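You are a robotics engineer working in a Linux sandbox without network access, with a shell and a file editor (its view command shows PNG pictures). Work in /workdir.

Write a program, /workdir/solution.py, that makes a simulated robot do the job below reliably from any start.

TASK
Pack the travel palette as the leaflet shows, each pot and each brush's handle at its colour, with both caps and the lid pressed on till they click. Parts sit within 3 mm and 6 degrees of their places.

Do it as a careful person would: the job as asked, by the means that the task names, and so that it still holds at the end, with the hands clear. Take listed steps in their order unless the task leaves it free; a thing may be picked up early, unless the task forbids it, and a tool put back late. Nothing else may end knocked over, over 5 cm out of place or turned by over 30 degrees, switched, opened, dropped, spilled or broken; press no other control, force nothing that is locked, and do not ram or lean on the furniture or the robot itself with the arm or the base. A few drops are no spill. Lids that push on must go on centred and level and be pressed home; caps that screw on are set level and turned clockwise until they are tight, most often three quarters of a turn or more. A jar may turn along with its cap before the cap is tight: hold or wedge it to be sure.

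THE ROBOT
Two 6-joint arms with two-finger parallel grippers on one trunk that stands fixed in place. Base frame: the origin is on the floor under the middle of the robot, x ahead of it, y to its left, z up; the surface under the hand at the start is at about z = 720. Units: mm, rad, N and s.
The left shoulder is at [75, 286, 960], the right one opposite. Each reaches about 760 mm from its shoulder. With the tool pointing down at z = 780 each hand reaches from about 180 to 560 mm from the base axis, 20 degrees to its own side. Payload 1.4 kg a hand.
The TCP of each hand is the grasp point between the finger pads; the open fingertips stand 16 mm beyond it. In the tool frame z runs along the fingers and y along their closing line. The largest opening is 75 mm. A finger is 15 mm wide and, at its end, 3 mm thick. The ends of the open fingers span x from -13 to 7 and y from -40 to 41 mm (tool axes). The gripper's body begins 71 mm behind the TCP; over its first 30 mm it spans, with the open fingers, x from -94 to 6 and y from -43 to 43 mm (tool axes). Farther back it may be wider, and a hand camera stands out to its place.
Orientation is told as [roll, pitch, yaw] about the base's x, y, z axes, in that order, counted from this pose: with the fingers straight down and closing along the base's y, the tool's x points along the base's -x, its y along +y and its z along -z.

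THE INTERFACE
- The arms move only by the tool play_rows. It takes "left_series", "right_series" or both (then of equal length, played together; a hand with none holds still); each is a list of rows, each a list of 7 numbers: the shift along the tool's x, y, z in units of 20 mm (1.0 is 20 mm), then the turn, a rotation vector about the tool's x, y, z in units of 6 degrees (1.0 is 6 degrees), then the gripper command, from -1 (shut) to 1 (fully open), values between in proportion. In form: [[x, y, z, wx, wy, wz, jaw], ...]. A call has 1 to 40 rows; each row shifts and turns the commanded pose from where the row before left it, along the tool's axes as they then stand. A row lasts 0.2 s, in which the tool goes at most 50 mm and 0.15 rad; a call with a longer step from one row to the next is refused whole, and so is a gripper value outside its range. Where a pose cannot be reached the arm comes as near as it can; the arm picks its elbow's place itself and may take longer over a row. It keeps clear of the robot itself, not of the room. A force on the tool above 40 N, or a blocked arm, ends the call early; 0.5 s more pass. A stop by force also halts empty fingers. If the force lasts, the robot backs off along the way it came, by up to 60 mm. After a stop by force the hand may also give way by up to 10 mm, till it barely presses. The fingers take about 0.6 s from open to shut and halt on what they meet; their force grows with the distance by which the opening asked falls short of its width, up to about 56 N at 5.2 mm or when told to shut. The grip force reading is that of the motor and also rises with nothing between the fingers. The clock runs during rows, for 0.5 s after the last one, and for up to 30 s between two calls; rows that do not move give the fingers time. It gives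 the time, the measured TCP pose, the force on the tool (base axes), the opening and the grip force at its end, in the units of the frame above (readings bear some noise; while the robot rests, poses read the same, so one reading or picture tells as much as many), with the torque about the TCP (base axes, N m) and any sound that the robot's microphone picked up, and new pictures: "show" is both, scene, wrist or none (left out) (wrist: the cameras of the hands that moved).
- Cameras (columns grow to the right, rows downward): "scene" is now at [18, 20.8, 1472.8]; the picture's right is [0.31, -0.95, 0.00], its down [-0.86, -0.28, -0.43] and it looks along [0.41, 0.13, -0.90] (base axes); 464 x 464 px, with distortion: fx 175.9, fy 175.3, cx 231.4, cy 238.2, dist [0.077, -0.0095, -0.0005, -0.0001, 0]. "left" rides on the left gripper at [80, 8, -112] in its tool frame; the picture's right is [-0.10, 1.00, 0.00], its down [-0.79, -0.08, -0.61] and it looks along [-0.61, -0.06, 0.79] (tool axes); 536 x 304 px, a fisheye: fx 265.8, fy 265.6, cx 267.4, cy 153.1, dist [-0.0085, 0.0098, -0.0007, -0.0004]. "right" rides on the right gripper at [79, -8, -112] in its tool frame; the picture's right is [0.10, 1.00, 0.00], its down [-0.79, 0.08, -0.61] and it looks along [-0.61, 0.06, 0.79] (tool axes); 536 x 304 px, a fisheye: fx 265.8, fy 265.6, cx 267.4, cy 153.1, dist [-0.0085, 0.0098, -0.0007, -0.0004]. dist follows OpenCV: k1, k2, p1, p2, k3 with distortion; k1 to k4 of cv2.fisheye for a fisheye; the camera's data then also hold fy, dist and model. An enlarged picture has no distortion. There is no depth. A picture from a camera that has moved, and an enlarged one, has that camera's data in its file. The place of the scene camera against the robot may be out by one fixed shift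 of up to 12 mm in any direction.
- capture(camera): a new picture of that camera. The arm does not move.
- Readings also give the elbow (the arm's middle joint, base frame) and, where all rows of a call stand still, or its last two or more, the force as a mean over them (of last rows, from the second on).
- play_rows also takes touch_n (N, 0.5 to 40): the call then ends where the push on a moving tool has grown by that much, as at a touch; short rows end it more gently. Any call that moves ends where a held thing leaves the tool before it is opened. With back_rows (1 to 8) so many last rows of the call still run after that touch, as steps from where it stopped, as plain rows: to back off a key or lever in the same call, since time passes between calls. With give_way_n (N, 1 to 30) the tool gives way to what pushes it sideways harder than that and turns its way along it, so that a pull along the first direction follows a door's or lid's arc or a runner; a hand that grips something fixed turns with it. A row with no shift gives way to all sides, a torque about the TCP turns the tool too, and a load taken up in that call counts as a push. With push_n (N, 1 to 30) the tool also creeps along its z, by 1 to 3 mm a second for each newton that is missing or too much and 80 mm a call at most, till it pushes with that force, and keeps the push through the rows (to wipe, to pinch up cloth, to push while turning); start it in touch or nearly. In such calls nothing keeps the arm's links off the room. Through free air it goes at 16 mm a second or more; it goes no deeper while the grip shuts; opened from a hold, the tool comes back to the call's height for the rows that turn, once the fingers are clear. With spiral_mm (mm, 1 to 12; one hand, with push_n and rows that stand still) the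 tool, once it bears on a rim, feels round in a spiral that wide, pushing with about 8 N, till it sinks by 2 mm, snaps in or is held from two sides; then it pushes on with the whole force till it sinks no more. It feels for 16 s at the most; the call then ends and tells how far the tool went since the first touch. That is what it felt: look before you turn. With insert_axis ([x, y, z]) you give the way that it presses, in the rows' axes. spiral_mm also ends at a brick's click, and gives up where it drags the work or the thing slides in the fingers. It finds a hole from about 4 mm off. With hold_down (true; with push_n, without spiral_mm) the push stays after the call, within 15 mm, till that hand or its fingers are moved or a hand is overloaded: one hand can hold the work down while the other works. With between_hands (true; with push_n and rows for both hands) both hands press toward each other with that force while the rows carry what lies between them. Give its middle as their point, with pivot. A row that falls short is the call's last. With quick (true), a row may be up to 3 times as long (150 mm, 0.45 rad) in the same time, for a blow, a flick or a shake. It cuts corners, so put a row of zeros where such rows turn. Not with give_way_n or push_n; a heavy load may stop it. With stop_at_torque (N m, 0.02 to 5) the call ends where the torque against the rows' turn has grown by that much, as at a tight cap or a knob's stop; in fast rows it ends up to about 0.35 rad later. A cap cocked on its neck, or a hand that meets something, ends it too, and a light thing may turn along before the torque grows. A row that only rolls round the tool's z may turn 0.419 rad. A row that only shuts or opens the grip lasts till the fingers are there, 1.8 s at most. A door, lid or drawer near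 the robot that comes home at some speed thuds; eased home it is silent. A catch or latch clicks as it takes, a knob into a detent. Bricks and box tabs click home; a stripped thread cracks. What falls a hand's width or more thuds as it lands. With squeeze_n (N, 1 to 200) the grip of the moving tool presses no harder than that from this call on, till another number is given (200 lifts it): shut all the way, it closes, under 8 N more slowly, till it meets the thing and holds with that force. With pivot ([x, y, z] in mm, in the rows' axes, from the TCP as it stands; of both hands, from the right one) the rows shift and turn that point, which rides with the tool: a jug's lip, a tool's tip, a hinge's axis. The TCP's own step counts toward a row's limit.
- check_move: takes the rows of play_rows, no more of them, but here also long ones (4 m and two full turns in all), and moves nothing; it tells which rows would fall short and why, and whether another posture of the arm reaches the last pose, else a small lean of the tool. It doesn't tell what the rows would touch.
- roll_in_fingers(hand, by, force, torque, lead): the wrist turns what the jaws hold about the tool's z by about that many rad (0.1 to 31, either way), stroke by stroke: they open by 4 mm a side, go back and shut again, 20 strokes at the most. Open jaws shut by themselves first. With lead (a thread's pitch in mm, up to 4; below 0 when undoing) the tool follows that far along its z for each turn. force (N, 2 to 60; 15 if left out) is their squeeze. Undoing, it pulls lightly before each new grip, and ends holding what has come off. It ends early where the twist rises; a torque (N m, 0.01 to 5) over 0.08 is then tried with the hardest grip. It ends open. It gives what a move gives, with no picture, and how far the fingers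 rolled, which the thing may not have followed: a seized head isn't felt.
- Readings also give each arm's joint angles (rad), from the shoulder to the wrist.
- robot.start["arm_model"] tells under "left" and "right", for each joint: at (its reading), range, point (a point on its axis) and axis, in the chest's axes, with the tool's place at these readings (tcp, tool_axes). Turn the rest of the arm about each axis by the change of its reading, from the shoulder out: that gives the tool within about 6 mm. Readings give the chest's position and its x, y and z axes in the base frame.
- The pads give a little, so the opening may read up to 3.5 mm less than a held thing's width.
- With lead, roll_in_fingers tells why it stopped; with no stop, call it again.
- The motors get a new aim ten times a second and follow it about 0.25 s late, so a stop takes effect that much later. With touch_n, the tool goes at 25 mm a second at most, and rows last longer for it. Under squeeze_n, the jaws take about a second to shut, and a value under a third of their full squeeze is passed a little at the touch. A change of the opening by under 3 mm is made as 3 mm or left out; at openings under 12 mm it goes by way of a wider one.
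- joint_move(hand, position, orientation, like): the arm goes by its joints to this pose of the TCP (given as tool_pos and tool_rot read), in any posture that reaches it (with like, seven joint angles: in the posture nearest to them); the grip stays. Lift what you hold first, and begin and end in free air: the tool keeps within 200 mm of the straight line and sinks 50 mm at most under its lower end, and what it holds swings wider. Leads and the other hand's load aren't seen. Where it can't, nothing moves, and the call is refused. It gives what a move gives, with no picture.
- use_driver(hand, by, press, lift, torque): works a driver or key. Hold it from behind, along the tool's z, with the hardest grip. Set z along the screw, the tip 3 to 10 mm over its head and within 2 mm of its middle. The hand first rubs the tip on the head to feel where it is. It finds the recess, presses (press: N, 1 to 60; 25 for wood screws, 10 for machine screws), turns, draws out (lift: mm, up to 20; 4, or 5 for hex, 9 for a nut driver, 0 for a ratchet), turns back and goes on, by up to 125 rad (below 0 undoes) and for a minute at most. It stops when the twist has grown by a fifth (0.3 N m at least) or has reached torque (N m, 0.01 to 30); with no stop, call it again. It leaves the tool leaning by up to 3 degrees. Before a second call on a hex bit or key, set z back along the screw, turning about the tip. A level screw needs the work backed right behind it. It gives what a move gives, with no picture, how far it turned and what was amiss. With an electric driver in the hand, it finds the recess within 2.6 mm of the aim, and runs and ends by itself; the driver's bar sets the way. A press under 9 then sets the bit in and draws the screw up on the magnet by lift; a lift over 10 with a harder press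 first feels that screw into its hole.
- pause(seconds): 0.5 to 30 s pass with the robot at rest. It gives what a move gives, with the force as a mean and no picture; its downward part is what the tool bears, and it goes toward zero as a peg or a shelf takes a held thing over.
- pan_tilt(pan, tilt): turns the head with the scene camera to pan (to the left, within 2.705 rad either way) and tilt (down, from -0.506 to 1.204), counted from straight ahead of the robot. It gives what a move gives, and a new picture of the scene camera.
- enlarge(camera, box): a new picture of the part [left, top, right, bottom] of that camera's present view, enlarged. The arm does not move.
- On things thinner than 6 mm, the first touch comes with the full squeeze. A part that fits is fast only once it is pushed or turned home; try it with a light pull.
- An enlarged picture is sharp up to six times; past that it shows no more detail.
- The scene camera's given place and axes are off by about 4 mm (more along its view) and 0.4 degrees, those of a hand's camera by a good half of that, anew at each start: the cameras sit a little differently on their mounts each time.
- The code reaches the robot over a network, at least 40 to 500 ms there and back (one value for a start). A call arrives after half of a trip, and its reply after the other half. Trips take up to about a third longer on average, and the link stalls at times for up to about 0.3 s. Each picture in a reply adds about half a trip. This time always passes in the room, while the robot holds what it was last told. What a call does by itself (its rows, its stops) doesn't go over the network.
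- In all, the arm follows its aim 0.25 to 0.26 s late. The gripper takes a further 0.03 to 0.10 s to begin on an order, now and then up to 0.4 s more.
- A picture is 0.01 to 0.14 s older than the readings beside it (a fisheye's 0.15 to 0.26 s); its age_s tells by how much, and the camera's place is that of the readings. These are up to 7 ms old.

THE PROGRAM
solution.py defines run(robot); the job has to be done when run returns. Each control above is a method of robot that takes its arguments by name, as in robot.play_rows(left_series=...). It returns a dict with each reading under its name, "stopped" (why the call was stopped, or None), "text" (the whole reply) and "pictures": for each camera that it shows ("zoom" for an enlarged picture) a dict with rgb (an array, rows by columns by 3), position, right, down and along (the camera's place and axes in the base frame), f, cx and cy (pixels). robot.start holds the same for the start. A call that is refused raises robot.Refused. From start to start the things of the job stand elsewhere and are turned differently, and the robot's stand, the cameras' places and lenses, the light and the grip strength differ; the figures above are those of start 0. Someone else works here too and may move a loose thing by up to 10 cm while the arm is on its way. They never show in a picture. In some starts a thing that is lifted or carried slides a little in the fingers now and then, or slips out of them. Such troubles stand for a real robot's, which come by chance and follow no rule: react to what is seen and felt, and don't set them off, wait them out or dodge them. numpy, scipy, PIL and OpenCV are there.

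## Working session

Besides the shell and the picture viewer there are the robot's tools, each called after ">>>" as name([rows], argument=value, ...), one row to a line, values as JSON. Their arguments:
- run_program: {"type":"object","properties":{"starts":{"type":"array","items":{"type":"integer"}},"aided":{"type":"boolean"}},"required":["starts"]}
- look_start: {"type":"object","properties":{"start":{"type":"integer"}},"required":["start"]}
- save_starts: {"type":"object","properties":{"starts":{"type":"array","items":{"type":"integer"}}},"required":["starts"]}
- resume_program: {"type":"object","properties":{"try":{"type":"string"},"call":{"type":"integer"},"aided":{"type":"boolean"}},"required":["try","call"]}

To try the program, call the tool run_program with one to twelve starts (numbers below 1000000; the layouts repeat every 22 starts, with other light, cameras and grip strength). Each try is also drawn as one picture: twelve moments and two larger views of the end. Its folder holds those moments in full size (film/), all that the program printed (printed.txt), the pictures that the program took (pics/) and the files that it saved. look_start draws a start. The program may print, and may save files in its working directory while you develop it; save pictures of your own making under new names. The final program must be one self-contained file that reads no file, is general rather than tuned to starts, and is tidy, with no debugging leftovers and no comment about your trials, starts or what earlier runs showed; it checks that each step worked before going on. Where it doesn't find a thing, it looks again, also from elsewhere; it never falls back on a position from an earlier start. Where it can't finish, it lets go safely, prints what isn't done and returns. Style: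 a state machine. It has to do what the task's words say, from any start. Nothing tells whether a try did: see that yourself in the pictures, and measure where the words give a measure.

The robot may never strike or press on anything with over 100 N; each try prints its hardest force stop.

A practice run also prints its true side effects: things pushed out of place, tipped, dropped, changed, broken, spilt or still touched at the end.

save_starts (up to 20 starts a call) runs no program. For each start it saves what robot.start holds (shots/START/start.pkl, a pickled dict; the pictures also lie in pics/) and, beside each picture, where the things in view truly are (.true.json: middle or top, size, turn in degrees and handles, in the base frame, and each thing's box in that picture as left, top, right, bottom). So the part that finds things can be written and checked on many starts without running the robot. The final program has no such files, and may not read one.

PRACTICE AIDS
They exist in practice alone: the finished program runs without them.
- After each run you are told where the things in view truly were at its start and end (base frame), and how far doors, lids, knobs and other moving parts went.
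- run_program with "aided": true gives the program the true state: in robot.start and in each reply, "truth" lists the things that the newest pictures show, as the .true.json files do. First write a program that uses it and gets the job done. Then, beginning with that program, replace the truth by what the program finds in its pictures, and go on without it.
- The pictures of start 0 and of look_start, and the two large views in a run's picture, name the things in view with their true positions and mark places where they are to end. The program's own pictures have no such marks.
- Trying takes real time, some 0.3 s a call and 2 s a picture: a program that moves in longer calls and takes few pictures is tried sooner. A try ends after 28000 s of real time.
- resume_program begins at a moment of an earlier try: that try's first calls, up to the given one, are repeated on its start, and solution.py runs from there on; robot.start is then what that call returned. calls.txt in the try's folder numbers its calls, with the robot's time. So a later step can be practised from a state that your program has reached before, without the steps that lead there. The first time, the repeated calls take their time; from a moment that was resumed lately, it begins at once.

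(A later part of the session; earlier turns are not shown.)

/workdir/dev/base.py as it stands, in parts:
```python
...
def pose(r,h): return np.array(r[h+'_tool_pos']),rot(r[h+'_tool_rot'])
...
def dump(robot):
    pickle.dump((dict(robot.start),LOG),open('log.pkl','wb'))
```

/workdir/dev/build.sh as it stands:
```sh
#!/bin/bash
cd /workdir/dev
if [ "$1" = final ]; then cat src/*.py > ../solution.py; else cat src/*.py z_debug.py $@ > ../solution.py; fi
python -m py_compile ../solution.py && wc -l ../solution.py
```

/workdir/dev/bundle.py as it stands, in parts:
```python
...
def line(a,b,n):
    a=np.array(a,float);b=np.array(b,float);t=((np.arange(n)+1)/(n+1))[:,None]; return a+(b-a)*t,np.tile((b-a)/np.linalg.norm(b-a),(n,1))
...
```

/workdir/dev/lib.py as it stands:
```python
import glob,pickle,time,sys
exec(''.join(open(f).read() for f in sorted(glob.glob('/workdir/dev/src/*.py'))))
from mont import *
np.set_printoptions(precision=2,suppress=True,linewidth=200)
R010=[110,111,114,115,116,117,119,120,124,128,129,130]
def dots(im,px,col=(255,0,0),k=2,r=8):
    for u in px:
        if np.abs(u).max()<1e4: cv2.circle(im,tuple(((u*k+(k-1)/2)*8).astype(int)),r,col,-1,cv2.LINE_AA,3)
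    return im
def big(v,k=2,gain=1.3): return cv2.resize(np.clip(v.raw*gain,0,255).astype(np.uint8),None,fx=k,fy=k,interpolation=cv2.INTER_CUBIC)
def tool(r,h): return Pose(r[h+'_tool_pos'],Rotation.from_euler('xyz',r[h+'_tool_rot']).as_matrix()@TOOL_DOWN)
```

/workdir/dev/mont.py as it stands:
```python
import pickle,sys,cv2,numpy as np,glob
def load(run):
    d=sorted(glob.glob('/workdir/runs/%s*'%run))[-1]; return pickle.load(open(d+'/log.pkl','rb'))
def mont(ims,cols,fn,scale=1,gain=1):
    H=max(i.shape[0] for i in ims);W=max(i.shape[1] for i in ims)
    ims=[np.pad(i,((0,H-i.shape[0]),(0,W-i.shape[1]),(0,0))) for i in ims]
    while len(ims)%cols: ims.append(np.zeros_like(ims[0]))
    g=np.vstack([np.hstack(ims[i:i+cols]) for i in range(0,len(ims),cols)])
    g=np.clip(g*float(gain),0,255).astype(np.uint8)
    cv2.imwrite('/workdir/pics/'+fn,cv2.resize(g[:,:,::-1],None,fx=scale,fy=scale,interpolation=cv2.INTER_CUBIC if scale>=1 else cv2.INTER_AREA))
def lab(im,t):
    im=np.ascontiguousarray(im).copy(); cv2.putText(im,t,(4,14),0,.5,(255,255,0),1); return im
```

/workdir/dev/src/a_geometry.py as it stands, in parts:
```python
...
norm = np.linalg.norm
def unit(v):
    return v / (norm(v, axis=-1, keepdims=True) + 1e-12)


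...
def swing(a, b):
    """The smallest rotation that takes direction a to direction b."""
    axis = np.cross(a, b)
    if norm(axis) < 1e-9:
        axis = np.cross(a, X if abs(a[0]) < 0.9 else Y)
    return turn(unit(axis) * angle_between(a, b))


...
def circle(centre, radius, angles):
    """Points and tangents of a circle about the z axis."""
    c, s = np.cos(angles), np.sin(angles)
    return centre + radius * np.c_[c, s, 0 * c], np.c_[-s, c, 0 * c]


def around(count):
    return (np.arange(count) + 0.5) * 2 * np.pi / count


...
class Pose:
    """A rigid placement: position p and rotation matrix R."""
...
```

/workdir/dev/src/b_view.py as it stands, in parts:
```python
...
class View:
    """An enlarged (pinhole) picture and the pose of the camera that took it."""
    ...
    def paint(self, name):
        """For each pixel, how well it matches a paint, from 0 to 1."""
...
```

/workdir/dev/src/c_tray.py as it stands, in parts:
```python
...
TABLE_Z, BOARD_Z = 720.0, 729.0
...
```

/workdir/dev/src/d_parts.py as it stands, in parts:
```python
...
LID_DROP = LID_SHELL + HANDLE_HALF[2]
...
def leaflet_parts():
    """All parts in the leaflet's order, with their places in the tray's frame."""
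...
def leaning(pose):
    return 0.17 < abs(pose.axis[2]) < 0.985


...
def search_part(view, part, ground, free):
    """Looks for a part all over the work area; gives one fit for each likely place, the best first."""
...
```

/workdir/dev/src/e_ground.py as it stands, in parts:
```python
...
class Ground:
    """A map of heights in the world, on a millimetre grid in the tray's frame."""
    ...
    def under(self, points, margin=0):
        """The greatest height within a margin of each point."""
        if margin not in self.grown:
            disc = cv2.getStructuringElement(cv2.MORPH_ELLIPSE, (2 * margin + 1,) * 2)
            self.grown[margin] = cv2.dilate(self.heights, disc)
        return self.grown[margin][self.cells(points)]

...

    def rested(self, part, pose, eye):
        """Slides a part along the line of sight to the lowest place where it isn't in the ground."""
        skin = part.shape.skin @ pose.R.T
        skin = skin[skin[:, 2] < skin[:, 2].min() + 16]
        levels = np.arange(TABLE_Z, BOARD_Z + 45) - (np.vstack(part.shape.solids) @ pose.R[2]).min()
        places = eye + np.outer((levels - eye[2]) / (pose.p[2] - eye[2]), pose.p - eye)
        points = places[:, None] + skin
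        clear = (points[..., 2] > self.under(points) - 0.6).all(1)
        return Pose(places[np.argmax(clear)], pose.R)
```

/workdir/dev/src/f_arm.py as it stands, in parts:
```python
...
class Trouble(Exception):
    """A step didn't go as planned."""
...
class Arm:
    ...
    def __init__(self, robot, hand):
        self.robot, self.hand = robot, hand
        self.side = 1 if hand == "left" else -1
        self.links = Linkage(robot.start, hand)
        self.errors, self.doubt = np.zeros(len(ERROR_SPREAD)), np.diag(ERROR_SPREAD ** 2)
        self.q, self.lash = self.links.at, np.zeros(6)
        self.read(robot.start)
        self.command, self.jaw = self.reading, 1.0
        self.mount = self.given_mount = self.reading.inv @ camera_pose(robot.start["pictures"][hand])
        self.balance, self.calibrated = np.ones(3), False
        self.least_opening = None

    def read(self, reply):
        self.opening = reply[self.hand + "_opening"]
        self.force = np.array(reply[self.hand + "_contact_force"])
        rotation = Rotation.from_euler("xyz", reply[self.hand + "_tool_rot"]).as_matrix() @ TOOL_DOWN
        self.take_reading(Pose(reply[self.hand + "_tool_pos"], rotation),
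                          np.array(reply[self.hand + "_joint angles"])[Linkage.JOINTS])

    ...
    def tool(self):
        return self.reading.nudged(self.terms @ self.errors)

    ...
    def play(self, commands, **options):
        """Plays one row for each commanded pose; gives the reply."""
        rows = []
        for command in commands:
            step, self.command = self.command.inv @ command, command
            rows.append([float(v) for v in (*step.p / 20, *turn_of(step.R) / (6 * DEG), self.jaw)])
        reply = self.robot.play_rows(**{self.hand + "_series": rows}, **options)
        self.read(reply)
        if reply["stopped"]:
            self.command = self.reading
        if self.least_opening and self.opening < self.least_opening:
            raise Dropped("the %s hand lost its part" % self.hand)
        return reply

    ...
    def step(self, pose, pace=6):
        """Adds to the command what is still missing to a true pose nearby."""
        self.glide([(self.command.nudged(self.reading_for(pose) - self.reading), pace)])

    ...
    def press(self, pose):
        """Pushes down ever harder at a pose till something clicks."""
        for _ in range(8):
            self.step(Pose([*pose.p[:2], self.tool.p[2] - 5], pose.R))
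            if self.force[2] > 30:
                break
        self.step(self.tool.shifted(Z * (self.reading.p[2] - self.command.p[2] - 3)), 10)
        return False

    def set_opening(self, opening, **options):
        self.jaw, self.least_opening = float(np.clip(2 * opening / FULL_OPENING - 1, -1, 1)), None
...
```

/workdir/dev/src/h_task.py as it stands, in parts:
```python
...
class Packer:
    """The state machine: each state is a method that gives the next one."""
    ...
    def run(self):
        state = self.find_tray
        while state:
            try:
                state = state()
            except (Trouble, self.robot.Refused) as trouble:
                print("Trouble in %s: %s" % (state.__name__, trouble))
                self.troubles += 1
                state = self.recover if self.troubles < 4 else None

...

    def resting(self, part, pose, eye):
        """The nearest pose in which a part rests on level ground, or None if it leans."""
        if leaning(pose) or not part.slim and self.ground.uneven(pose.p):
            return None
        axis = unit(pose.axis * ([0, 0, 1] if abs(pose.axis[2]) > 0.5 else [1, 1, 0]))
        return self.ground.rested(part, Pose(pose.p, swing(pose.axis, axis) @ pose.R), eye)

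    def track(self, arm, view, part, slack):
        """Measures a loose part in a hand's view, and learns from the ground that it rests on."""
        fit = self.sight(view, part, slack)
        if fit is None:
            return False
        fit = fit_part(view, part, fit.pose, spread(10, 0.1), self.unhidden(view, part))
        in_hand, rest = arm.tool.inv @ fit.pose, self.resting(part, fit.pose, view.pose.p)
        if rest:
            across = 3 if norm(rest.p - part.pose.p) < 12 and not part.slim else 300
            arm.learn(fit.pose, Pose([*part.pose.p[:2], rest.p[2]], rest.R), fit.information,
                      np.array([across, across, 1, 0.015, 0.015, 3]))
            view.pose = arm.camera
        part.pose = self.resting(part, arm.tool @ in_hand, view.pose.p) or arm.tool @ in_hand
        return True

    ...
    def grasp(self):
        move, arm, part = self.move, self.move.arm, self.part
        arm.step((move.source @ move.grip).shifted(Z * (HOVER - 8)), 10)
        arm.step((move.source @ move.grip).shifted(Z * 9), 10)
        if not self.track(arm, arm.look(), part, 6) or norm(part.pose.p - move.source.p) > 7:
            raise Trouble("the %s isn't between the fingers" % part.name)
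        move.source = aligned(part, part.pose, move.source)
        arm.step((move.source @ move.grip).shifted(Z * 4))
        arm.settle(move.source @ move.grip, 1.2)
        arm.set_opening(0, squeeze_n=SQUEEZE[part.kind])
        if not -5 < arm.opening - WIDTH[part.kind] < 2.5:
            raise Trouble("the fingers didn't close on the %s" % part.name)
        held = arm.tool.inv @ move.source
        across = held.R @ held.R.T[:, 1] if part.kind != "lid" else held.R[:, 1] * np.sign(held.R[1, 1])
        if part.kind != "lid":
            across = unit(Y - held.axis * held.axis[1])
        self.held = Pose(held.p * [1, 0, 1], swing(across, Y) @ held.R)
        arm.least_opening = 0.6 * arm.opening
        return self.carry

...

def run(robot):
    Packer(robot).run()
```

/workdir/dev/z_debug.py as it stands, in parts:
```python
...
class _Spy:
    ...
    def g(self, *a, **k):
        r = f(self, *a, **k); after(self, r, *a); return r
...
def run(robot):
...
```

>>> run_program(starts=[13,8,9], aided=true)

```text
start 13: the program ran to its end; ended at 462 s after 265 calls; force stops 0; side effects: sky palette blue pot is still touched; picture: runs/012_start13/film.png
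truly, at the start (base frame, mm): cobalt blue pot middle [350.0, -265.0, 745.0], turned -90.0 degrees; lamp black pot middle [534.0, -335.0, 747.0], turned 95.0 degrees; sap green pot middle [415.0, -332.0, 747.0], turned -90.0 degrees; cadmium red pot middle [480.0, -265.0, 747.0], turned -90.0 degrees; titanium white pot middle [350.0, -332.0, 745.0], turned -90.0 degrees; burnt sienna pot middle [415.0, -265.0, 747.0], turned -90.0 degrees; raw sienna pot middle [543.0, -252.0, 747.0], turned -91.0 degrees; lemon yellow pot middle [480.0, -332.0, 747.0], turned -90.0 degrees; short flat brush middle [408.0, -166.0, 749.0], turned -90.0 degrees; fan blender brush middle [407.0, -119.0, 749.0], turned -90.0 degrees; sable brush middle [408.0, -211.0, 749.0], turned -90.0 degrees; blue pot cap middle [285.0, -265.0, 735.0], turned -90.0 degrees; white pot cap middle [285.0, -332.0, 735.0], turned -90.0 degrees; travel palette lid middle [415.0, 395.0, 753.0], turned 0.0 degrees; palette tray middle [415.0, 80.0, 742.0], turned -90.0 degrees; palette board middle [415.0, 80.0, 735.0], turned -90.0 degrees
truly, at the end (base frame, mm): cobalt blue pot middle [276.0, 58.0, 746.0], turned -91.0 degrees; lamp black pot middle [491.0, 148.0, 751.0], turned 131.0 degrees; sap green pot middle [489.0, 95.0, 751.0], turned -77.0 degrees; cadmium red pot middle [491.0, 42.0, 751.0], turned -54.0 degrees; titanium white pot middle [350.0, -332.0, 745.0], turned -90.0 degrees; burnt sienna pot middle [415.0, -265.0, 747.0], turned -90.0 degrees; raw sienna pot middle [543.0, -252.0, 747.0], turned -91.0 degrees; lemon yellow pot middle [480.0, -332.0, 747.0], turned -90.0 degrees; short flat brush middle [408.0, -166.0, 749.0], turned -90.0 degrees; fan blender brush middle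 [407.0, -119.0, 749.0], turned -90.0 degrees; sable brush middle [408.0, -211.0, 749.0], turned -90.0 degrees; blue pot cap middle [285.0, -265.0, 735.0], turned -90.0 degrees; white pot cap middle [285.0, -332.0, 735.0], turned -90.0 degrees; travel palette lid middle [415.0, 395.0, 753.0], turned 0.0 degrees; palette tray middle [415.0, 80.0, 742.0], turned -90.0 degrees; palette board middle [415.0, 80.0, 735.0], turned -90.0 degrees
ld [ 0.1  0.1 -2.2 -0.6  0.4 -0. ] to go [  1.9  -0.2 -15.7  -0.   -0.3  -0.3]
  #104 lower from [  0.    0.1 -15.2  -0.1  -0.2   0. ] to [-0.9  0.3 -1.6  0.1  0.3  0. ] F [ 3.4 -0.6  4.1]
sap green pot: packed [-0.   0.1  0.4] [-0.4 -3.9  0. ] 0.67 0.61
#109 190s PLAN lamp black pot right 0/4>24/5 [275.2  47.5 747.2]
  #118 grasp open 34.0 [-0.9  0.  -1.   0.  -0.1  0.1]
  #120 inspect True held [-0.9 -0.  -1.3  0.6  0.3  0.1] to go [  5.4  -0.8 -32.3   0.4  -1.   -0.5]
  #123 inspect True held [-0.8 -0.  -1.4  0.6  0.4  0.1] to go [ 0.9  0.  -8.2  0.1 -0.4  0.1]
  #129 lower from [ 0.7  1.3 -7.   0.4 -0.1 -0.2] to [-2.  -2.7 -5.3 -0.6  0.5 -0.1] F [1.  0.  0.1]
  #131 inspect True held [-0.9 -0.  -1.4  0.7  0.4  0.1] to go [  1.5   4.8 -18.    0.8  -0.3  -0. ]
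  #135 inspect True held [-0.8 -0.  -1.5  0.6  0.4  0.1] to go [-1.1 -0.6 -9.8 -0.2  0.1  0.2]
  #143 lower from [ 0.3 -0.8 -7.5  0.  -0.2 -0.1] to [-0.6 -0.7 -2.  -0.1  0.1 -0.1] F [-0.5 -1.2  2.6]
#148 250s PLAN lamp black pot left -12/4>0/4 final
Trouble in grasp: the lamp black pot isn't between the fingers
#159 SURVEY tray [414.2  67.4 729. ] []
#160 279s PLAN lamp black pot left -12/4>0/4 final
  #171 grasp open 34.0 [-1.3 -0.   0.5 -0.  -0.  -0. ]
  #174 inspect True held [-1.2 -0.  -0.2  0.1  0.5 -0. ] to go [ -2.   -2.2 -33.4   0.4  -0.4  -0.5]
  #177 inspect True held [-1.1 -0.1 -0.4  0.3  0.5 -0. ] to go [ -0.4   1.7 -16.9   0.1   0.3   0.1]
  #187 lower from [ -0.8   0.5 -13.6   0.1   0.1   0. ] to [ 0.3 -0.  -0.7 -0.1 -0.3  0. ] F [0.5 0.3 2.3]
lamp black pot: packed [ 1.5 -0.1 -0.3] [ 0.9 -1.8  0. ] 0.77 0.76
#193 333s PLAN cobalt blue pot right 12/0>12/0 [275.2  47.5 747.2]
  #203 grasp open 32.5 [ 1.9  0.  -0.7 -0.   0.4 -0. ]
  #205 inspect True held [ 1.3  0.1 -0.8  0.3  0.6 -0. ] to go [  4.3   1.8 -27.7   0.7  -1.4  -0.4]
  #208 inspect True held [ 1.4  0.1 -0.9  0.3  0.6 -0. ] to go [ 0.6 -1.4 -9.2 -0.2 -0.   0.1]
  #214 lower from [ 0.7 -0.1 -8.   0.  -0.1 -0.2] to [-0.  -0.1 -1.9 -0.   0.  -0. ] F [ 1.  -0.2  4. ]
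#219 375s PLAN cobalt blue pot left -12/9>-36/9 final
Trouble in grasp: the fingers didn't close on the cobalt blue pot
#236 SURVEY tray [414.2  67.4 729. ] []
#237 412s PLAN cobalt blue pot left -12/9>-36/9 final
Trouble in grasp: the fingers didn't close on the cobalt blue pot
#253 SURVEY tray [414.2  67.4 729. ] []
#254 445s PLAN cobalt blue pot left -12/9>-36/9 final
Trouble in grasp: the fingers didn't close on the cobalt blue pot
END calls 265 time 462 cpu 32

start 8: the program ran to its end; ended at 490 s after 281 calls; force stops 0; side effects: none; picture: runs/012_start8/film.png
truly, at the start (base frame, mm): cobalt blue pot middle [400.0, -65.0, 745.0], turned -90.0 degrees; lamp black pot middle [595.0, -132.0, 747.0], turned -90.0 degrees; sap green pot middle [465.0, -132.0, 747.0], turned -90.0 degrees; cadmium red pot middle [530.0, -65.0, 747.0], turned -90.0 degrees; titanium white pot middle [400.0, -132.0, 745.0], turned -90.0 degrees; burnt sienna pot middle [465.0, -65.0, 747.0], turned -90.0 degrees; raw sienna pot middle [622.0, -40.0, 747.0], turned -165.0 degrees; lemon yellow pot middle [530.0, -132.0, 747.0], turned -90.0 degrees; short flat brush middle [458.0, 34.0, 749.0], turned -90.0 degrees; fan blender brush middle [457.0, 81.0, 749.0], turned -90.0 degrees; sable brush middle [458.0, -11.0, 749.0], turned -90.0 degrees; blue pot cap middle [315.0, -67.0, 735.0], turned 119.0 degrees; white pot cap middle [349.0, -143.0, 735.0], turned -9.0 degrees; travel palette lid middle [465.0, 595.0, 753.0], turned 0.0 degrees; palette tray middle [465.0, 280.0, 742.0], turned -90.0 degrees; palette board middle [465.0, 280.0, 735.0], turned -90.0 degrees
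truly, at the end (base frame, mm): cobalt blue pot middle [541.0, 402.0, 749.0], turned -42.0 degrees; lamp black pot middle [540.0, 349.0, 751.0], turned -18.0 degrees; sap green pot middle [541.0, 295.0, 751.0], turned -42.0 degrees; cadmium red pot middle [541.0, 241.0, 751.0], turned -19.0 degrees; titanium white pot middle [400.0, -132.0, 745.0], turned -90.0 degrees; burnt sienna pot middle [465.0, -65.0, 747.0], turned -90.0 degrees; raw sienna pot middle [622.0, -40.0, 747.0], turned -165.0 degrees; lemon yellow pot middle [391.0, 241.0, 751.0], turned 6.0 degrees; short flat brush middle [458.0, 34.0, 749.0], turned -90.0 degrees; fan blender brush middle [457.0, 81.0, 749.0], turned -90.0 degrees; sable brush middle [458.0, -11.0, 749.0], turned -90.0 degrees; blue pot cap middle [315.0, -67.0, 735.0], turned 119.0 degrees; white pot cap middle [349.0, -143.0, 735.0], turned -9.0 degrees; travel palette lid middle [465.0, 595.0, 753.0], turned 0.0 degrees; blue painting t-shirt middle [792.0, -57.0, 764.0], its own corners (two of the hem, then the upper outer ends) [[698.0, -65.0, 723.0], [802.0, -39.0, 722.0], [711.0, -186.0, 732.0], [723.0, 2.0, 721.0]], the middle of its top edge [902.0, -89.0, 725.0], 12% lying open; folded blue t-shirt middle [501.0, -359.0, 729.0], turned -91.0 degrees
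.1 -0.3 -1.  -0.1 -0.1 -0.1] F [1.6 0.3 1.2]
lamp black pot: packed [ 0.3  0.2 -0.3] [-1.5 -2.7  0. ] 0.82 0.73
#142 241s PLAN cobalt blue pot left -36/4>12/4 final
  #153 grasp open 32.6 [-2.  -0.  -0.7  0.  -0.3  0. ]
  #155 inspect True held [-1.   0.1 -1.7  0.2  0.5  0. ] to go [ -1.   -1.7 -37.6   0.2  -0.3  -0.2]
  #158 inspect True held [-1.  -0.  -1.5  0.4  0.7  0. ] to go [ -1.2   0.3 -15.8   0.3  -0.1   0.1]
  #165 lower from [ -0.5  -0.7 -16.   -0.1   0.1  -0.1] to [ -1.5  -0.3 -11.7  -0.    0.4  -0.1] F [-2.2 -0.4  1. ]
  #167 inspect True held [-1.   0.  -1.6  0.4  0.6  0. ] to go [  2.9   0.6 -20.    0.2  -0.9   0. ]
  #171 inspect True held [-1.   0.  -1.6  0.3  0.6  0. ] to go [ -2.5  -0.4 -18.4  -0.3   0.4   0. ]
  #181 lower from [  1.8   0.2 -12.1   0.   -0.1  -0.1] to [ 0.1 -0.1 -0.9  0.1 -0.5  0. ] F [-2.  -0.6  1.7]
cobalt blue pot: packed [ 1.1 -0.3  0.4] [ 0.5 -0.5 -0. ] 0.79 0.8
#186 309s PLAN lemon yellow pot right 59/4>59/5 [316.2  52.6 747.3]
  #196 grasp open 34.0 [-0.5 -0.  -0.7 -0.   0.1 -0.1]
  #198 inspect False held [ 0.7 -0.  -0.9  0.3  0.2 -0.1] to go [  0.4  -0.6 -36.1   0.1   0.2  -0.2]
  #202 inspect False held [ 0.9 -0.1 -1.2  0.4  0.5 -0.1] to go [-1.3 -1.6 -9.4  0.2  0.1  0. ]
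  #209 lower from [-0.1  0.6 -7.7  0.3 -0.1  0.1] to [-0.6 -1.  -2.5 -0.2  0.2 -0.1] F [2.2 3.6 0.3]
#214 356s PLAN lemon yellow pot left -48/0>48/0 final
  #223 grasp open 34.0 [-0.5 -0.  -0.6 -0.  -0.3  0.2]
  #225 inspect True held [ 0.   0.  -0.5 -0.1  0.2  0.2] to go [  0.1  -0.1 -34.6   0.2  -0.2   0.4]
  #228 inspect True held [ 0.1  0.  -0.6 -0.3  0.5  0.3] to go [  0.6  -0.5 -15.2  -0.   -0.4  -0.2]
  #237 lower from [ -0.3  -0.3 -14.9   0.   -0.3  -0.3] to [-0.1 -0.1 -1.2  0.1 -0.3  0.1] F [ 0.  -0.3  5.4]
lemon yellow pot: packed [0.6 0.7 0.6] [-0.2 -0.6  0. ] 0.79 0.51
#242 401s PLAN raw sienna pot right 35/35>48/34 [316.1   2.6 747.3]
Trouble in grasp: the raw sienna pot isn't between the fingers
#253 SURVEY tray [455.6 282.4 729. ] []
#254 430s PLAN raw sienna pot right 35/35>48/34 [316.1   2.6 747.3]
Trouble in grasp: the raw sienna pot isn't between the fingers
#264 SURVEY tray [455.6 282.4 729. ] []
#265 456s PLAN raw sienna pot right 35/35>48/34 [316.1   2.6 747.3]
Trouble in grasp: the raw sienna pot isn't between the fingers
#275 SURVEY tray [455.6 282.4 729. ] []
#276 481s PLAN raw sienna pot right 35/35>48/34 [316.1   2.6 747.3]
Trouble in grasp: the raw sienna pot isn't between the fingers
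END calls 281 time 489 cpu 34

start 9: the program ran to its end; ended at 780 s after 587 calls; force stops 0; side effects: none; picture: runs/012_start9/film.png
truly, at the start (base frame, mm): cobalt blue pot middle [350.0, -215.0, 745.0], turned -90.0 degrees; lamp black pot middle [565.0, -285.0, 747.0], turned -36.0 degrees; sap green pot middle [414.0, -295.0, 747.0], turned -52.0 degrees; cadmium red pot middle [540.0, -205.0, 747.0], turned -80.0 degrees; titanium white pot middle [350.0, -282.0, 745.0], turned -90.0 degrees; burnt sienna pot middle [464.0, -214.0, 747.0], turned -135.0 degrees; raw sienna pot middle [611.0, -214.0, 738.0], turned 77.0 degrees; lemon yellow pot middle [505.0, -289.0, 747.0], turned -74.0 degrees; short flat brush middle [408.0, -116.0, 749.0], turned -90.0 degrees; fan blender brush middle [407.0, -69.0, 749.0], turned -90.0 degrees; sable brush middle [408.0, -161.0, 749.0], turned -90.0 degrees; blue pot cap middle [285.0, -215.0, 735.0], turned -90.0 degrees; white pot cap middle [285.0, -282.0, 735.0], turned -90.0 degrees; travel palette lid middle [415.0, 445.0, 753.0], turned 0.0 degrees; palette tray middle [415.0, 130.0, 742.0], turned -90.0 degrees; palette board middle [415.0, 130.0, 735.0], turned -90.0 degrees
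truly, at the end (base frame, mm): cobalt blue pot middle [482.0, 253.0, 749.0], turned -66.0 degrees; lamp black pot middle [485.0, 199.0, 751.0], turned 50.0 degrees; sap green pot middle [487.0, 145.0, 751.0], turned -2.0 degrees; cadmium red pot middle [488.0, 93.0, 751.0], turned -55.0 degrees; titanium white pot middle [333.0, 248.0, 749.0], turned -88.0 degrees; burnt sienna pot middle [335.0, 196.0, 751.0], turned -84.0 degrees; raw sienna pot middle [336.0, 142.0, 751.0], turned 66.0 degrees; lemon yellow pot middle [338.0, 87.0, 751.0], turned -24.0 degrees; short flat brush middle [414.0, 43.0, 748.0], turned -88.0 degrees; fan blender brush middle [415.0, 18.0, 748.0], turned -88.0 degrees; sable brush middle [415.0, -9.0, 748.0], turned -89.0 degrees; blue pot cap middle [482.0, 253.0, 764.0], turned -29.0 degrees; white pot cap middle [333.0, 248.0, 764.0], turned 58.0 degrees; travel palette lid middle [411.0, 129.0, 771.0], turned -88.0 degrees
0.2 -0.4 -0. ]
  #457 inspect True held [-1.2 -0.1  0.4 -0.2 -3.8  0.5] to go [ -2.1  -3.3 -32.2  -0.6   4.2   1.8]
  #461 inspect True held [-1.1  0.2  1.7 -0.2 -5.7  0.4] to go [ -2.3  -1.5 -11.1  -0.2   2.2   0.5]
  #467 lower from [ -0.2  -0.5 -11.6  -0.1   0.   -0. ] to [ 0.8  0.6  0.4  0.1 -0.2  0. ] F [-3.  -2.8  0.3]
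short flat brush: packed [ 0.4 -0.5 -1.3] [-0.  -3.5 -0.4] 0.77 0.34
#471 636s PLAN fan blender brush right 0/0>0/0 final
  #482 grasp open 10.1 [ 0.7  0.   0.5 -0.1 -0.2 -0. ]
  #484 inspect True held [-1.1 -0.  -0.1 -0.1  0.2  0.2] to go [ -5.3  -2.  -33.2  -0.3   0.2   1.4]
  #488 inspect True held [-1.4  0.2  0.1 -0.1  0.4  0.1] to go [ -1.5  -0.7 -12.9  -0.2  -0.2  -0. ]
  #494 lower from [  0.4  -0.3 -11.7  -0.1   0.1  -0. ] to [ -2.2  -1.9 -10.4  -0.5   0.6  -0. ] F [ 0.3  0.3 -0.4]
  #496 inspect True held [-1.7  0.2  0.2 -0.1  0.8  0. ] to go [  2.2   1.8 -19.7   0.6  -1.1   0.3]
  #500 inspect True held [ 0.1  0.2 -0.2 -0.1 -0.9  0.1] to go [  1.7  -0.3 -13.7  -0.2   1.8   0.1]
  #507 lower from [ 1.9  1.5 -7.4  0.1 -0.6 -0. ] to [-0.5 -0.3 -0.9  0.1 -0.  -0.2] F [-2.4 -2.1 -0.3]
fan blender brush: packed [ 0.5 -0.1  3.2] [0.  2.9 0.3] 0.8 0.35
#511 680s PLAN sable brush right 0/0>0/0 final
  #519 grasp open 10.1 [ 0.3 -0.  -0.2  0.2  0.1 -0. ]
  #521 inspect True held [-0.2 -0.1 -1.   0.2 -0.1 -0.6] to go [ -0.4   2.6 -32.5  -0.5   0.5   0.4]
  #525 inspect True held [-1.3  0.4 -0.1  0.2  0.2 -0.8] to go [ 1.  -0.3 -7.9  0.2 -0.5 -0. ]
  #531 lower from [  0.7   0.7 -11.5   0.   -0.1   0.1] to [ -2.1  -1.4 -10.   -0.3   0.8  -0. ] F [-0.4 -1.   1. ]
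  #533 inspect True held [-0.4  0.1 -1.3  0.2  0.7 -0.7] to go [  2.7   1.7 -20.5   0.7  -1.3   0.3]
  #537 inspect True held [-0.3  0.2 -1.2  0.2  0.5 -0.7] to go [ -1.1   0.1 -15.6  -0.2   0.7   0.2]
  #545 lower from [ 1.3  0.8 -9.6  0.1 -0.3 -0.2] to [-0.1 -0.5 -1.4 -0.2 -0.   0. ] F [-2.8 -1.6  1.2]
sable brush: packed [0.1 0.  2.5] [ 0.   3.  -0.2] 0.88 0.45
#550 729s PLAN lid left 0/0>-90/0 final
  #558 grasp open 13.7 [-1.1  0.  -1.9  0.  -0.2  0. ]
  #560 inspect True held [ 0.7  0.1  2.3  0.7  1.7 -0.2] to go [ -4.4  -2.7 -24.3  -1.8  -0.4   0.7]
  #564 inspect True held [ 0.7 -0.2  2.7  0.3  1.9  0.9] to go [  0.3  -1.1 -14.4  -0.5   0.4   1.1]
  #571 lower from [  1.1  -0.9 -10.2  -0.3  -0.3   0.1] to [ 1.5  0.  -5.7 -0.  -0.2 -0.3] F [-1.   1.8  1.4]
   #579 {'heard': 'snap'}
no click
lid: packed [0.4 0.7 2.7] [ 2.6 -0.4 -0.2] 0.92 0.67
END calls 587 time 780 cpu 38
```

```bash
cd /workdir/runs; ls 012_start9; sed -n '/titanium white pot: packed/,/short flat brush right/p' 012_start9/printed.txt | cut -c1-170; grep -c . 012_start9/printed.txt; grep -n "Trouble\|heard\|stopped" 012_start9/printed.txt
```

```text
calls.txt
film
film.png
pics
printed.txt
solution.py
titanium white pot: packed [ 1.1 -0.7 -0.6] [ 0.2  0.1 -0. ] 0.8 0.5
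#352 481s PLAN white pot cap right 0/0>48/0 [273.1 -46.3 734.7]
  #360 grasp open 34.3 [-0.7  0.  -1.6  0.   0.2  0. ]
  #362 inspect False held [-0.9 -0.1 -1.3  0.2  0.3  0. ] to go [  0.1   0.8 -31.8   0.2   0.    0.4]
  #365 inspect False held [-0.4 -0.2 -2.1  0.6  0.2  0. ] to go [  0.9   0.7 -10.    0.2   0.6  -0.1]
  #372 lower from [-0.2 -0.5 -7.  -0.1 -0.  -0.1] to [-1.4 -1.2 -3.2 -0.3  0.2  0.2] F [0.7 2.1 1.8]
#377 514s PLAN white pot cap left -108/0>-12/0 final
  #385 grasp open 34.1 [ 0.7 -0.  -0.5 -0.  -0.   0.2]
  #387 inspect True held [ 1.8 -0.  -2.6  0.6  0.1  0.2] to go [  0.4   0.9 -34.3   0.5   0.3   0.2]
  #390 inspect True held [ 1.5 -0.  -2.   0.5 -0.   0.2] to go [ -1.3  -0.1 -13.3   0.1   0.2  -0.2]
  #397 lower from [ -1.1   0.4 -12.8  -0.1   0.1   0. ] to [-1.7 -0.5 -7.  -0.   0.4  0.3] F [0.3 0.2 4.4]
   #402 {'heard': 'snap'}
no click
white pot cap: packed [-1.5  0.2  1.8] [-0.2  0.8  0. ] 0.89 0.58
#410 557s PLAN blue pot cap left -72/19>-12/19 final
  #421 grasp open 34.3 [ 0.4 -0.   0.   0.2  0.1  0.4]
  #423 inspect True held [-0.2 -0.2 -1.5 -0.   0.2  0.5] to go [ -0.1  -2.5 -33.3  -0.7   0.3  -0.5]
  #427 inspect True held [-0.7 -0.1 -0.7 -0.1 -0.3  0.5] to go [  0.2   0.5 -11.3   0.1   0.2  -0. ]
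  #430 lower from [  0.2   0.5 -12.3   0.1   0.2  -0. ] to [-2.2  0.3 -8.1  0.1  0.3 -0. ] F [-2.6  0.1  3.5]
   #438 {'heard': 'snap'}
no click
blue pot cap: packed [-3.   0.2  2.1] [-0.3 -0.8 -0. ] 0.9 0.81
#444 605s PLAN short flat brush right 0/0>0/0 final
126
83:   #402 {'heard': 'snap'}
91:   #438 {'heard': 'snap'}
123:   #579 {'heard': 'snap'}
```

View /workdir/runs/012_start9/film.png

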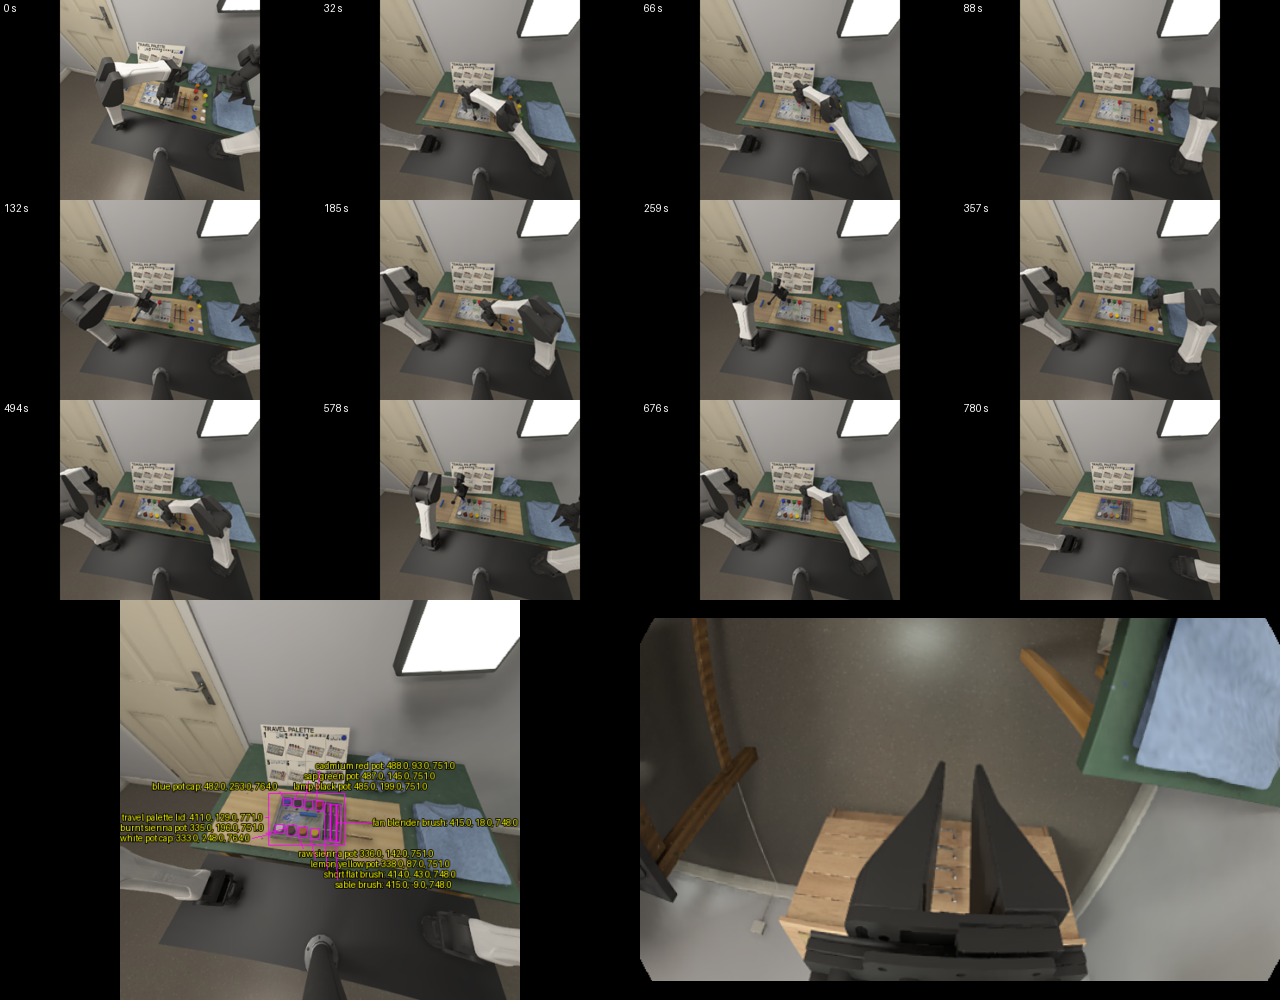

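```bash
cd /workdir/runs; ls -la 012_start*/ | grep -v "^d\|total"; du -sh 012_start*/pics 010_start116/pics; ls 012_start9/pics/*.png | wc -l; grep -c enlarge 012_start9/calls.txt; ls 012_start9/pics/*.png | tail -3; tail -4 ../solution.py; nproc
```

```text
012_start13/:
-rw-r--r--  1 agent agent   5541 Jan  1  1970 calls.txt
-rw-r--r--  1 agent agent 936812 Jan  1  1970 film.png
-rw-r--r--  1 agent agent   3757 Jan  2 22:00 printed.txt
-rw-r--r--  1 agent agent  78283 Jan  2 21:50 solution.py

012_start8/:
-rw-r--r--  1 agent agent    5881 Jan  1  1970 calls.txt
-rw-r--r--  1 agent agent 1023114 Jan  1  1970 film.png
-rw-r--r--  1 agent agent    4403 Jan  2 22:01 printed.txt
-rw-r--r--  1 agent agent   78283 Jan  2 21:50 solution.py

012_start9/:
-rw-r--r--  1 agent agent  12508 Jan  1  1970 calls.txt
-rw-r--r--  1 agent agent 967867 Jan  1  1970 film.png
-rw-r--r--  1 agent agent   9967 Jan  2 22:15 printed.txt
-rw-r--r--  1 agent agent  78283 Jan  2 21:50 solution.py
21M	012_start13/pics
29M	012_start8/pics
42M	012_start9/pics
7.5M	010_start116/pics
117
112
012_start9/pics/615_zoom.png
012_start9/pics/636_zoom.png
012_start9/pics/639_zoom.png
        PK = Packer(spy); PK.run()
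    except Exception: print(traceback.format_exc())
    print('END calls %d time %.0f cpu %.0f' % (spy.n, spy.t, time.process_time() - t0))
    if not getattr(robot, 'replay', 0): pickle.dump((dict(robot.start), _LOG), open('log.pkl', 'wb'))
2
```

```bash
cd /workdir/dev; sed -i "s/if not getattr(robot, 'replay', 0):/if 'FAKE' not in globals():/" z_debug.py; python - <<'E'
import sys; sys.path.insert(0,'/workdir/dev')
from mont import *
def z(run,calls):
    fs=sorted(glob.glob('/workdir/runs/%s/pics/*zoom.png'%run)); n=[int(l.split()[0]) for l in open('/workdir/runs/%s/calls.txt'%run) if 'enlarge' in l]
    return [lab(cv2.imread(f)[:,:,::-1],run[4:]+' #%d'%k) for f,k in zip(fs,n) if calls[0]<=k<=calls[1]]
mont(z('012_start13',(147,154))+z('012_start13',(220,230))+z('012_start8',(243,249)),4,'m.png',gain=1.2,scale=.8)
E
head -20 ../runs/012_start13/printed.txt | cut -c1-150
```

```text
#9 SURVEY tray [414.2  67.4 729. ] []
#10 24s PLAN cadmium red pot right 0/14>36/14 final
#19 40s PLAN cadmium red pot right 0/19>36/19 final
  #27 grasp open 34.4 [ 1.8 -0.   0.1 -0.   0.3 -0.1]
  #29 inspect True held [ 2.7 -0.  -0.6  0.4  0.5 -0.2] to go [  1.1   2.8 -34.9   0.6   0.2   0.5]
  #32 inspect True held [ 2.8 -0.  -0.7  0.4  0.7 -0.2] to go [  0.   -0.5 -15.5   0.1  -0.2  -0.2]
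  #41 lower from [ -0.1   0.3 -13.1  -0.2   0.    0.1] to [-0.8 -0.3 -2.6 -0.   0.2  0.1] F [4.  2.7 3. ]
cadmium red pot: packed [0.3 0.9 0.7] [ 0.9  0.7 -0. ] 0.64 0.51
#45 80s PLAN sap green pot right 0/0>12/0 [275.2  47.5 747.2]
  #53 grasp open 34.2 [-1.4  0.  -0.9  0.  -0.2 -0. ]
  #55 inspect True held [-1.4 -0.  -0.8  0.3  0.1 -0. ] to go [  0.6  -0.4 -34.8   0.4   0.1   0. ]
  #58 inspect True held [-1.3 -0.  -0.9  0.4  0.2 -0. ] to go [ 1.6 -0.1 -8.1  0.1 -0.2 -0. ]
  #65 lower from [ 0.4  0.6 -6.6 -0.  -0.  -0.1] to [-0.7 -0.8 -2.3  0.  -0.  -0. ] F [-1.  -1.4  1.1]
#71 128s PLAN sap green pot left -12/4>-12/4 final
#80 143s PLAN sap green pot left -12/0>-12/0 final
  #88 grasp open 34.0 [-0.3 -0.  -1.  -0.   0.  -0. ]
  #90 inspect True held [ 0.1  0.  -2.2 -0.4  0.3 -0. ] to go [  8.   -0.9 -33.8  -0.5  -0.9  -0.1]
  #94 inspect True held [ 0.1  0.1 -2.2 -0.6  0.4 -0. ] to go [  1.9  -0.2 -15.7  -0.   -0.3  -0.3]
  #104 lower from [  0.    0.1 -15.2  -0.1  -0.2   0. ] to [-0.9  0.3 -1.6  0.1  0.3  0. ] F [ 3.4 -0.6  4.1]
sap green pot: packed [-0.   0.1  0.4] [-0.4 -3.9  0. ] 0.67 0.61
```

View /workdir/pics/m.png

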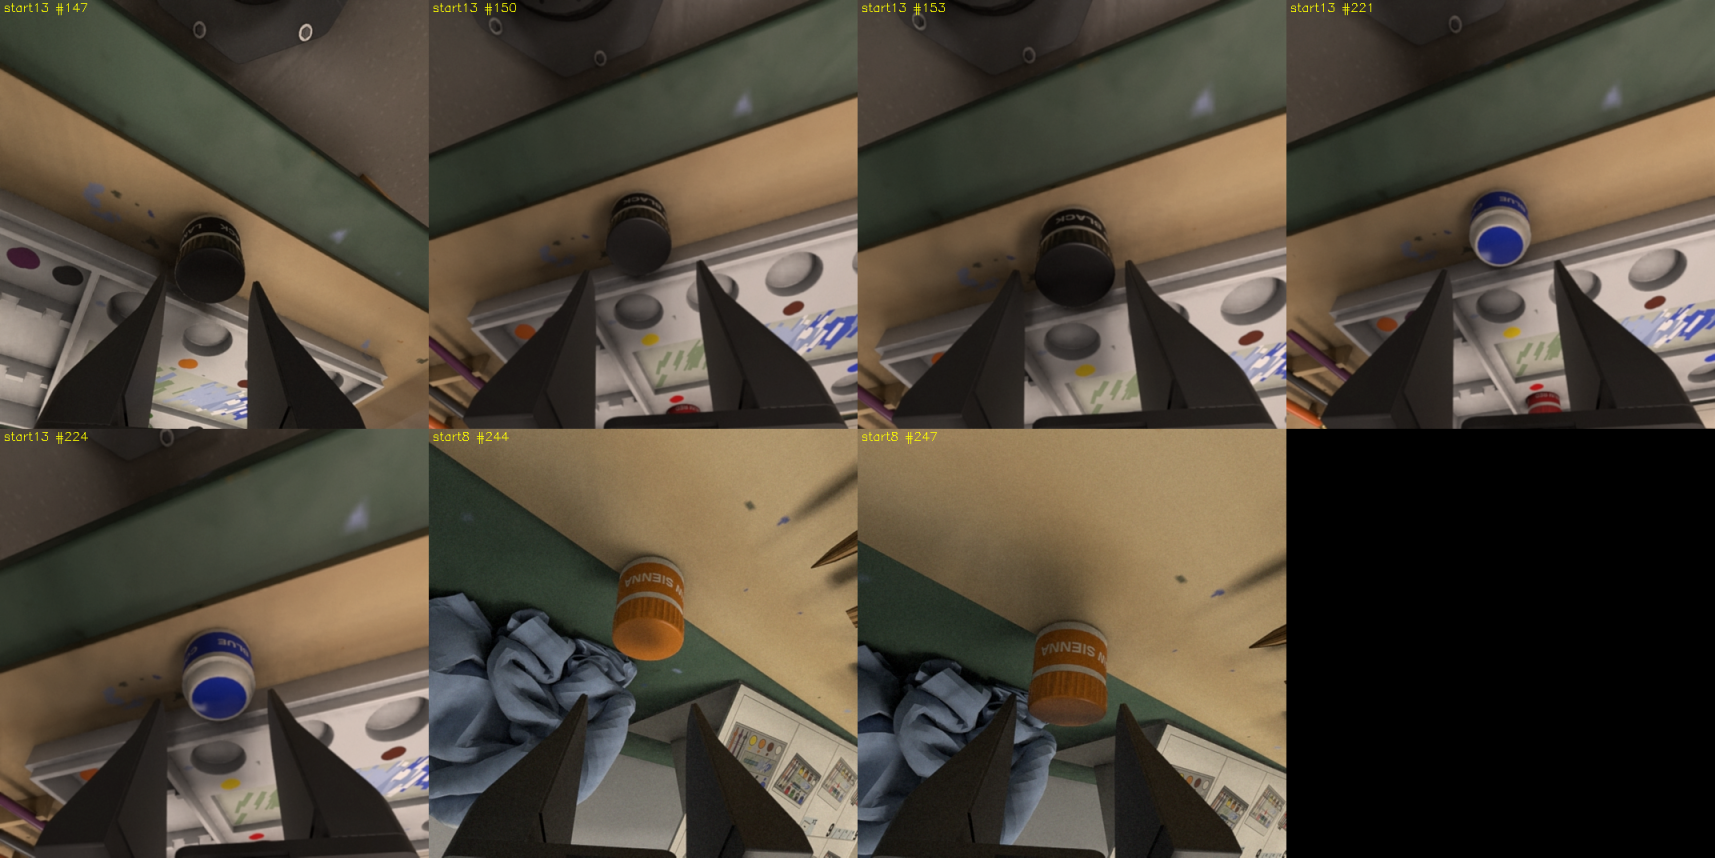

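```bash
cd /workdir/dev; python - <<'E'
p='src/e_ground.py'; s=open(p).read()
i=s.index("    def rested(self")
s=s[:i]+'''    def seat_levels(self, part, places, R):
        """For a level part at each of these places, the heights at which it may rest."""
        if part.kind == "brush":
            floors = self.under(places[:, None] + np.outer(np.arange(-90, 50), R[:, 2])).max(1, keepdims=True)
        else:
            floors = self.under(places[:, None] + circle(0 * Z, 5, around(6))[0])
        return floors + (LID_DROP if part.kind == "lid" else -(part.shape.hull @ R[2]).min())

    def seated(self, part, pose):
        """The nearest pose in which a part rests level on the ground, or None if it seems to lean or hover."""
        axis = unit(pose.axis * ([0, 0, 1] if abs(pose.axis[2]) > 0.5 else [1, 1, 0]))
        R = swing(pose.axis, axis) @ pose.R
        rise = min(self.seat_levels(part, pose.p[None], R)[0] - pose.p[2], key=abs)
        return None if leaning(pose) or abs(rise) > 10 else Pose(pose.p + Z * rise, R)

    def rested(self, part, pose, eye):
        """Slides a part along the line of sight to where it rests on the ground."""
        skin = part.shape.skin @ pose.R.T
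        skin = skin[skin[:, 2] < skin[:, 2].min() + 16]
        levels = np.arange(TABLE_Z, BOARD_Z + 45) - (np.vstack(part.shape.solids) @ pose.R[2]).min()
        places = eye + np.outer((levels - eye[2]) / (pose.p[2] - eye[2]), pose.p - eye)
        points = places[:, None] + skin
        clear = (points[..., 2] > self.under(points) - 0.6).all(1)
        level = clear & (np.abs(self.seat_levels(part, places, pose.R) - levels[:, None]) < 0.7).any(1)
        if level.any() and not leaning(pose):
            return Pose(places[level][np.abs(levels[level] - pose.p[2]).argmin()], pose.R)
        return Pose(places[np.argmax(clear)], pose.R)


'''
open(p,'w').write(s)
p='src/h_task.py'; s=open(p).read()
i=s.index("    def resting(self"); j=s.index("    def track(self")
s=s[:i]+s[j:]
s=s.replace("self.resting(part, fit.pose, view.pose.p)","self.ground.seated(part, fit.pose)").replace("self.resting(part, arm.tool @ in_hand, view.pose.p)","self.ground.seated(part, arm.tool @ in_hand)")
s=s.replace("self.troubles < 4","self.troubles < 6").replace("> 7:\n            raise Trouble(\"the %s isn't between","> 10:\n            raise Trouble(\"the %s isn't between")
open(p,'w').write(s)
p='src/f_arm.py'; s=open(p).read()
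s=s.replace("""        self.read(reply)
        if reply["stopped"]:""","""        self.read(reply)
        self.heard += str(reply.get("heard") or "")
        if reply["stopped"]:""").replace("self.least_opening = None\n\n","self.least_opening, self.heard = None, \"\"\n\n")
s=s.replace("""        for _ in range(8):
            self.step(Pose([*pose.p[:2], self.tool.p[2] - 5], pose.R))
            if self.force[2] > 30:
                break
""","""        self.heard = ""
        for _ in range(12):
            self.step(Pose([*pose.p[:2], self.tool.p[2] - 5], pose.R))
            if self.force[2] > 30 or self.heard:
                break
""").replace("        return False\n\n    def set_opening","        return bool(self.heard)\n\n    def set_opening")
open(p,'w').write(s)
s=open('z_debug.py').read()
i=s.index("def run(robot)")
s=s[:i]+'''def run(robot):
    import sys, io
    global PK
    spy = _Spy(robot); t0 = time.process_time(); live = 'FAKE' not in globals(); out = sys.stdout
    if live: sys.stdout = io.StringIO()
    try:
        PK = Packer(spy); PK.run()
    except Exception: print('CRASH', traceback.format_exc())
    print('END calls %d time %.0f cpu %.0f packed %d' % (spy.n, spy.t, time.process_time() - t0, sum(p.packed for p in PK.parts)))
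    if live:
        text, sys.stdout = sys.stdout.getvalue(), out
        open('debug.txt', 'w').write(text); pickle.dump((dict(robot.start), _LOG), open('log.pkl', 'wb'))
        print('\\n'.join([l[:110] for l in text.splitlines() if l[:5] in ('Troub', 'CRASH', 'END c', 'Not d')][-8:]))
'''
open('z_debug.py','w').write(s)
E
cat > t11.py <<'E'
# offline survey check on the 010 data
from lib import *
cal=pickle.load(open('cal010.pkl','rb'))
for s in R010:
    st,L=load('010_start%d'%s); T=Pose(L[1][2][1]+[0,0,729]); c=cal[s]['scene']; line=[]; g=Ground(T)
    v=View(L[2][1]['pictures']['zoom'],Pose(*c[0]),c[2]); v2=View(L[3][1]['pictures']['zoom'],Pose(*c[0]),c[2])
    for part in leaflet_parts():
        w=v2 if part.kind=='lid' else v
        F=search_part(w,part,g,w.free); t=L[-1][1].get('travel palette lid' if part.kind=='lid' else part.name)
        if not F: line.append(part.paint+part.kind[0]+':NONE'); continue
        f=F[0]; P=g.seated(part,f.pose) or f.pose; e=norm(P.p[:2]-t['centre'][:2]); dz=P.p[2]-t['centre'][2]-{'lid':16}.get(part.kind,0)
        if e>3.5 or abs(dz)>2.6 or f.score<1.2: line.append('%s%s %.2f e%.0f dz%.0f'%(part.paint[:3],part.kind[0],f.score,e,dz))
    print(s,'|'.join(line))
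E
python t11.py; ./build.sh
```

```text
110 blap 1.15 e1 dz0
111 whic 1.89 e1 dz3
114 whic 1.62 e6 dz11
115 
116 
117 whic 1.86 e2 dz6|purb 1.60 e5 dz0
119 
120 
124 whic 1.87 e1 dz3
128 purb 1.48 e5 dz0
129 
130 bluc 0.64 e2 dz2
1658 ../solution.py
```

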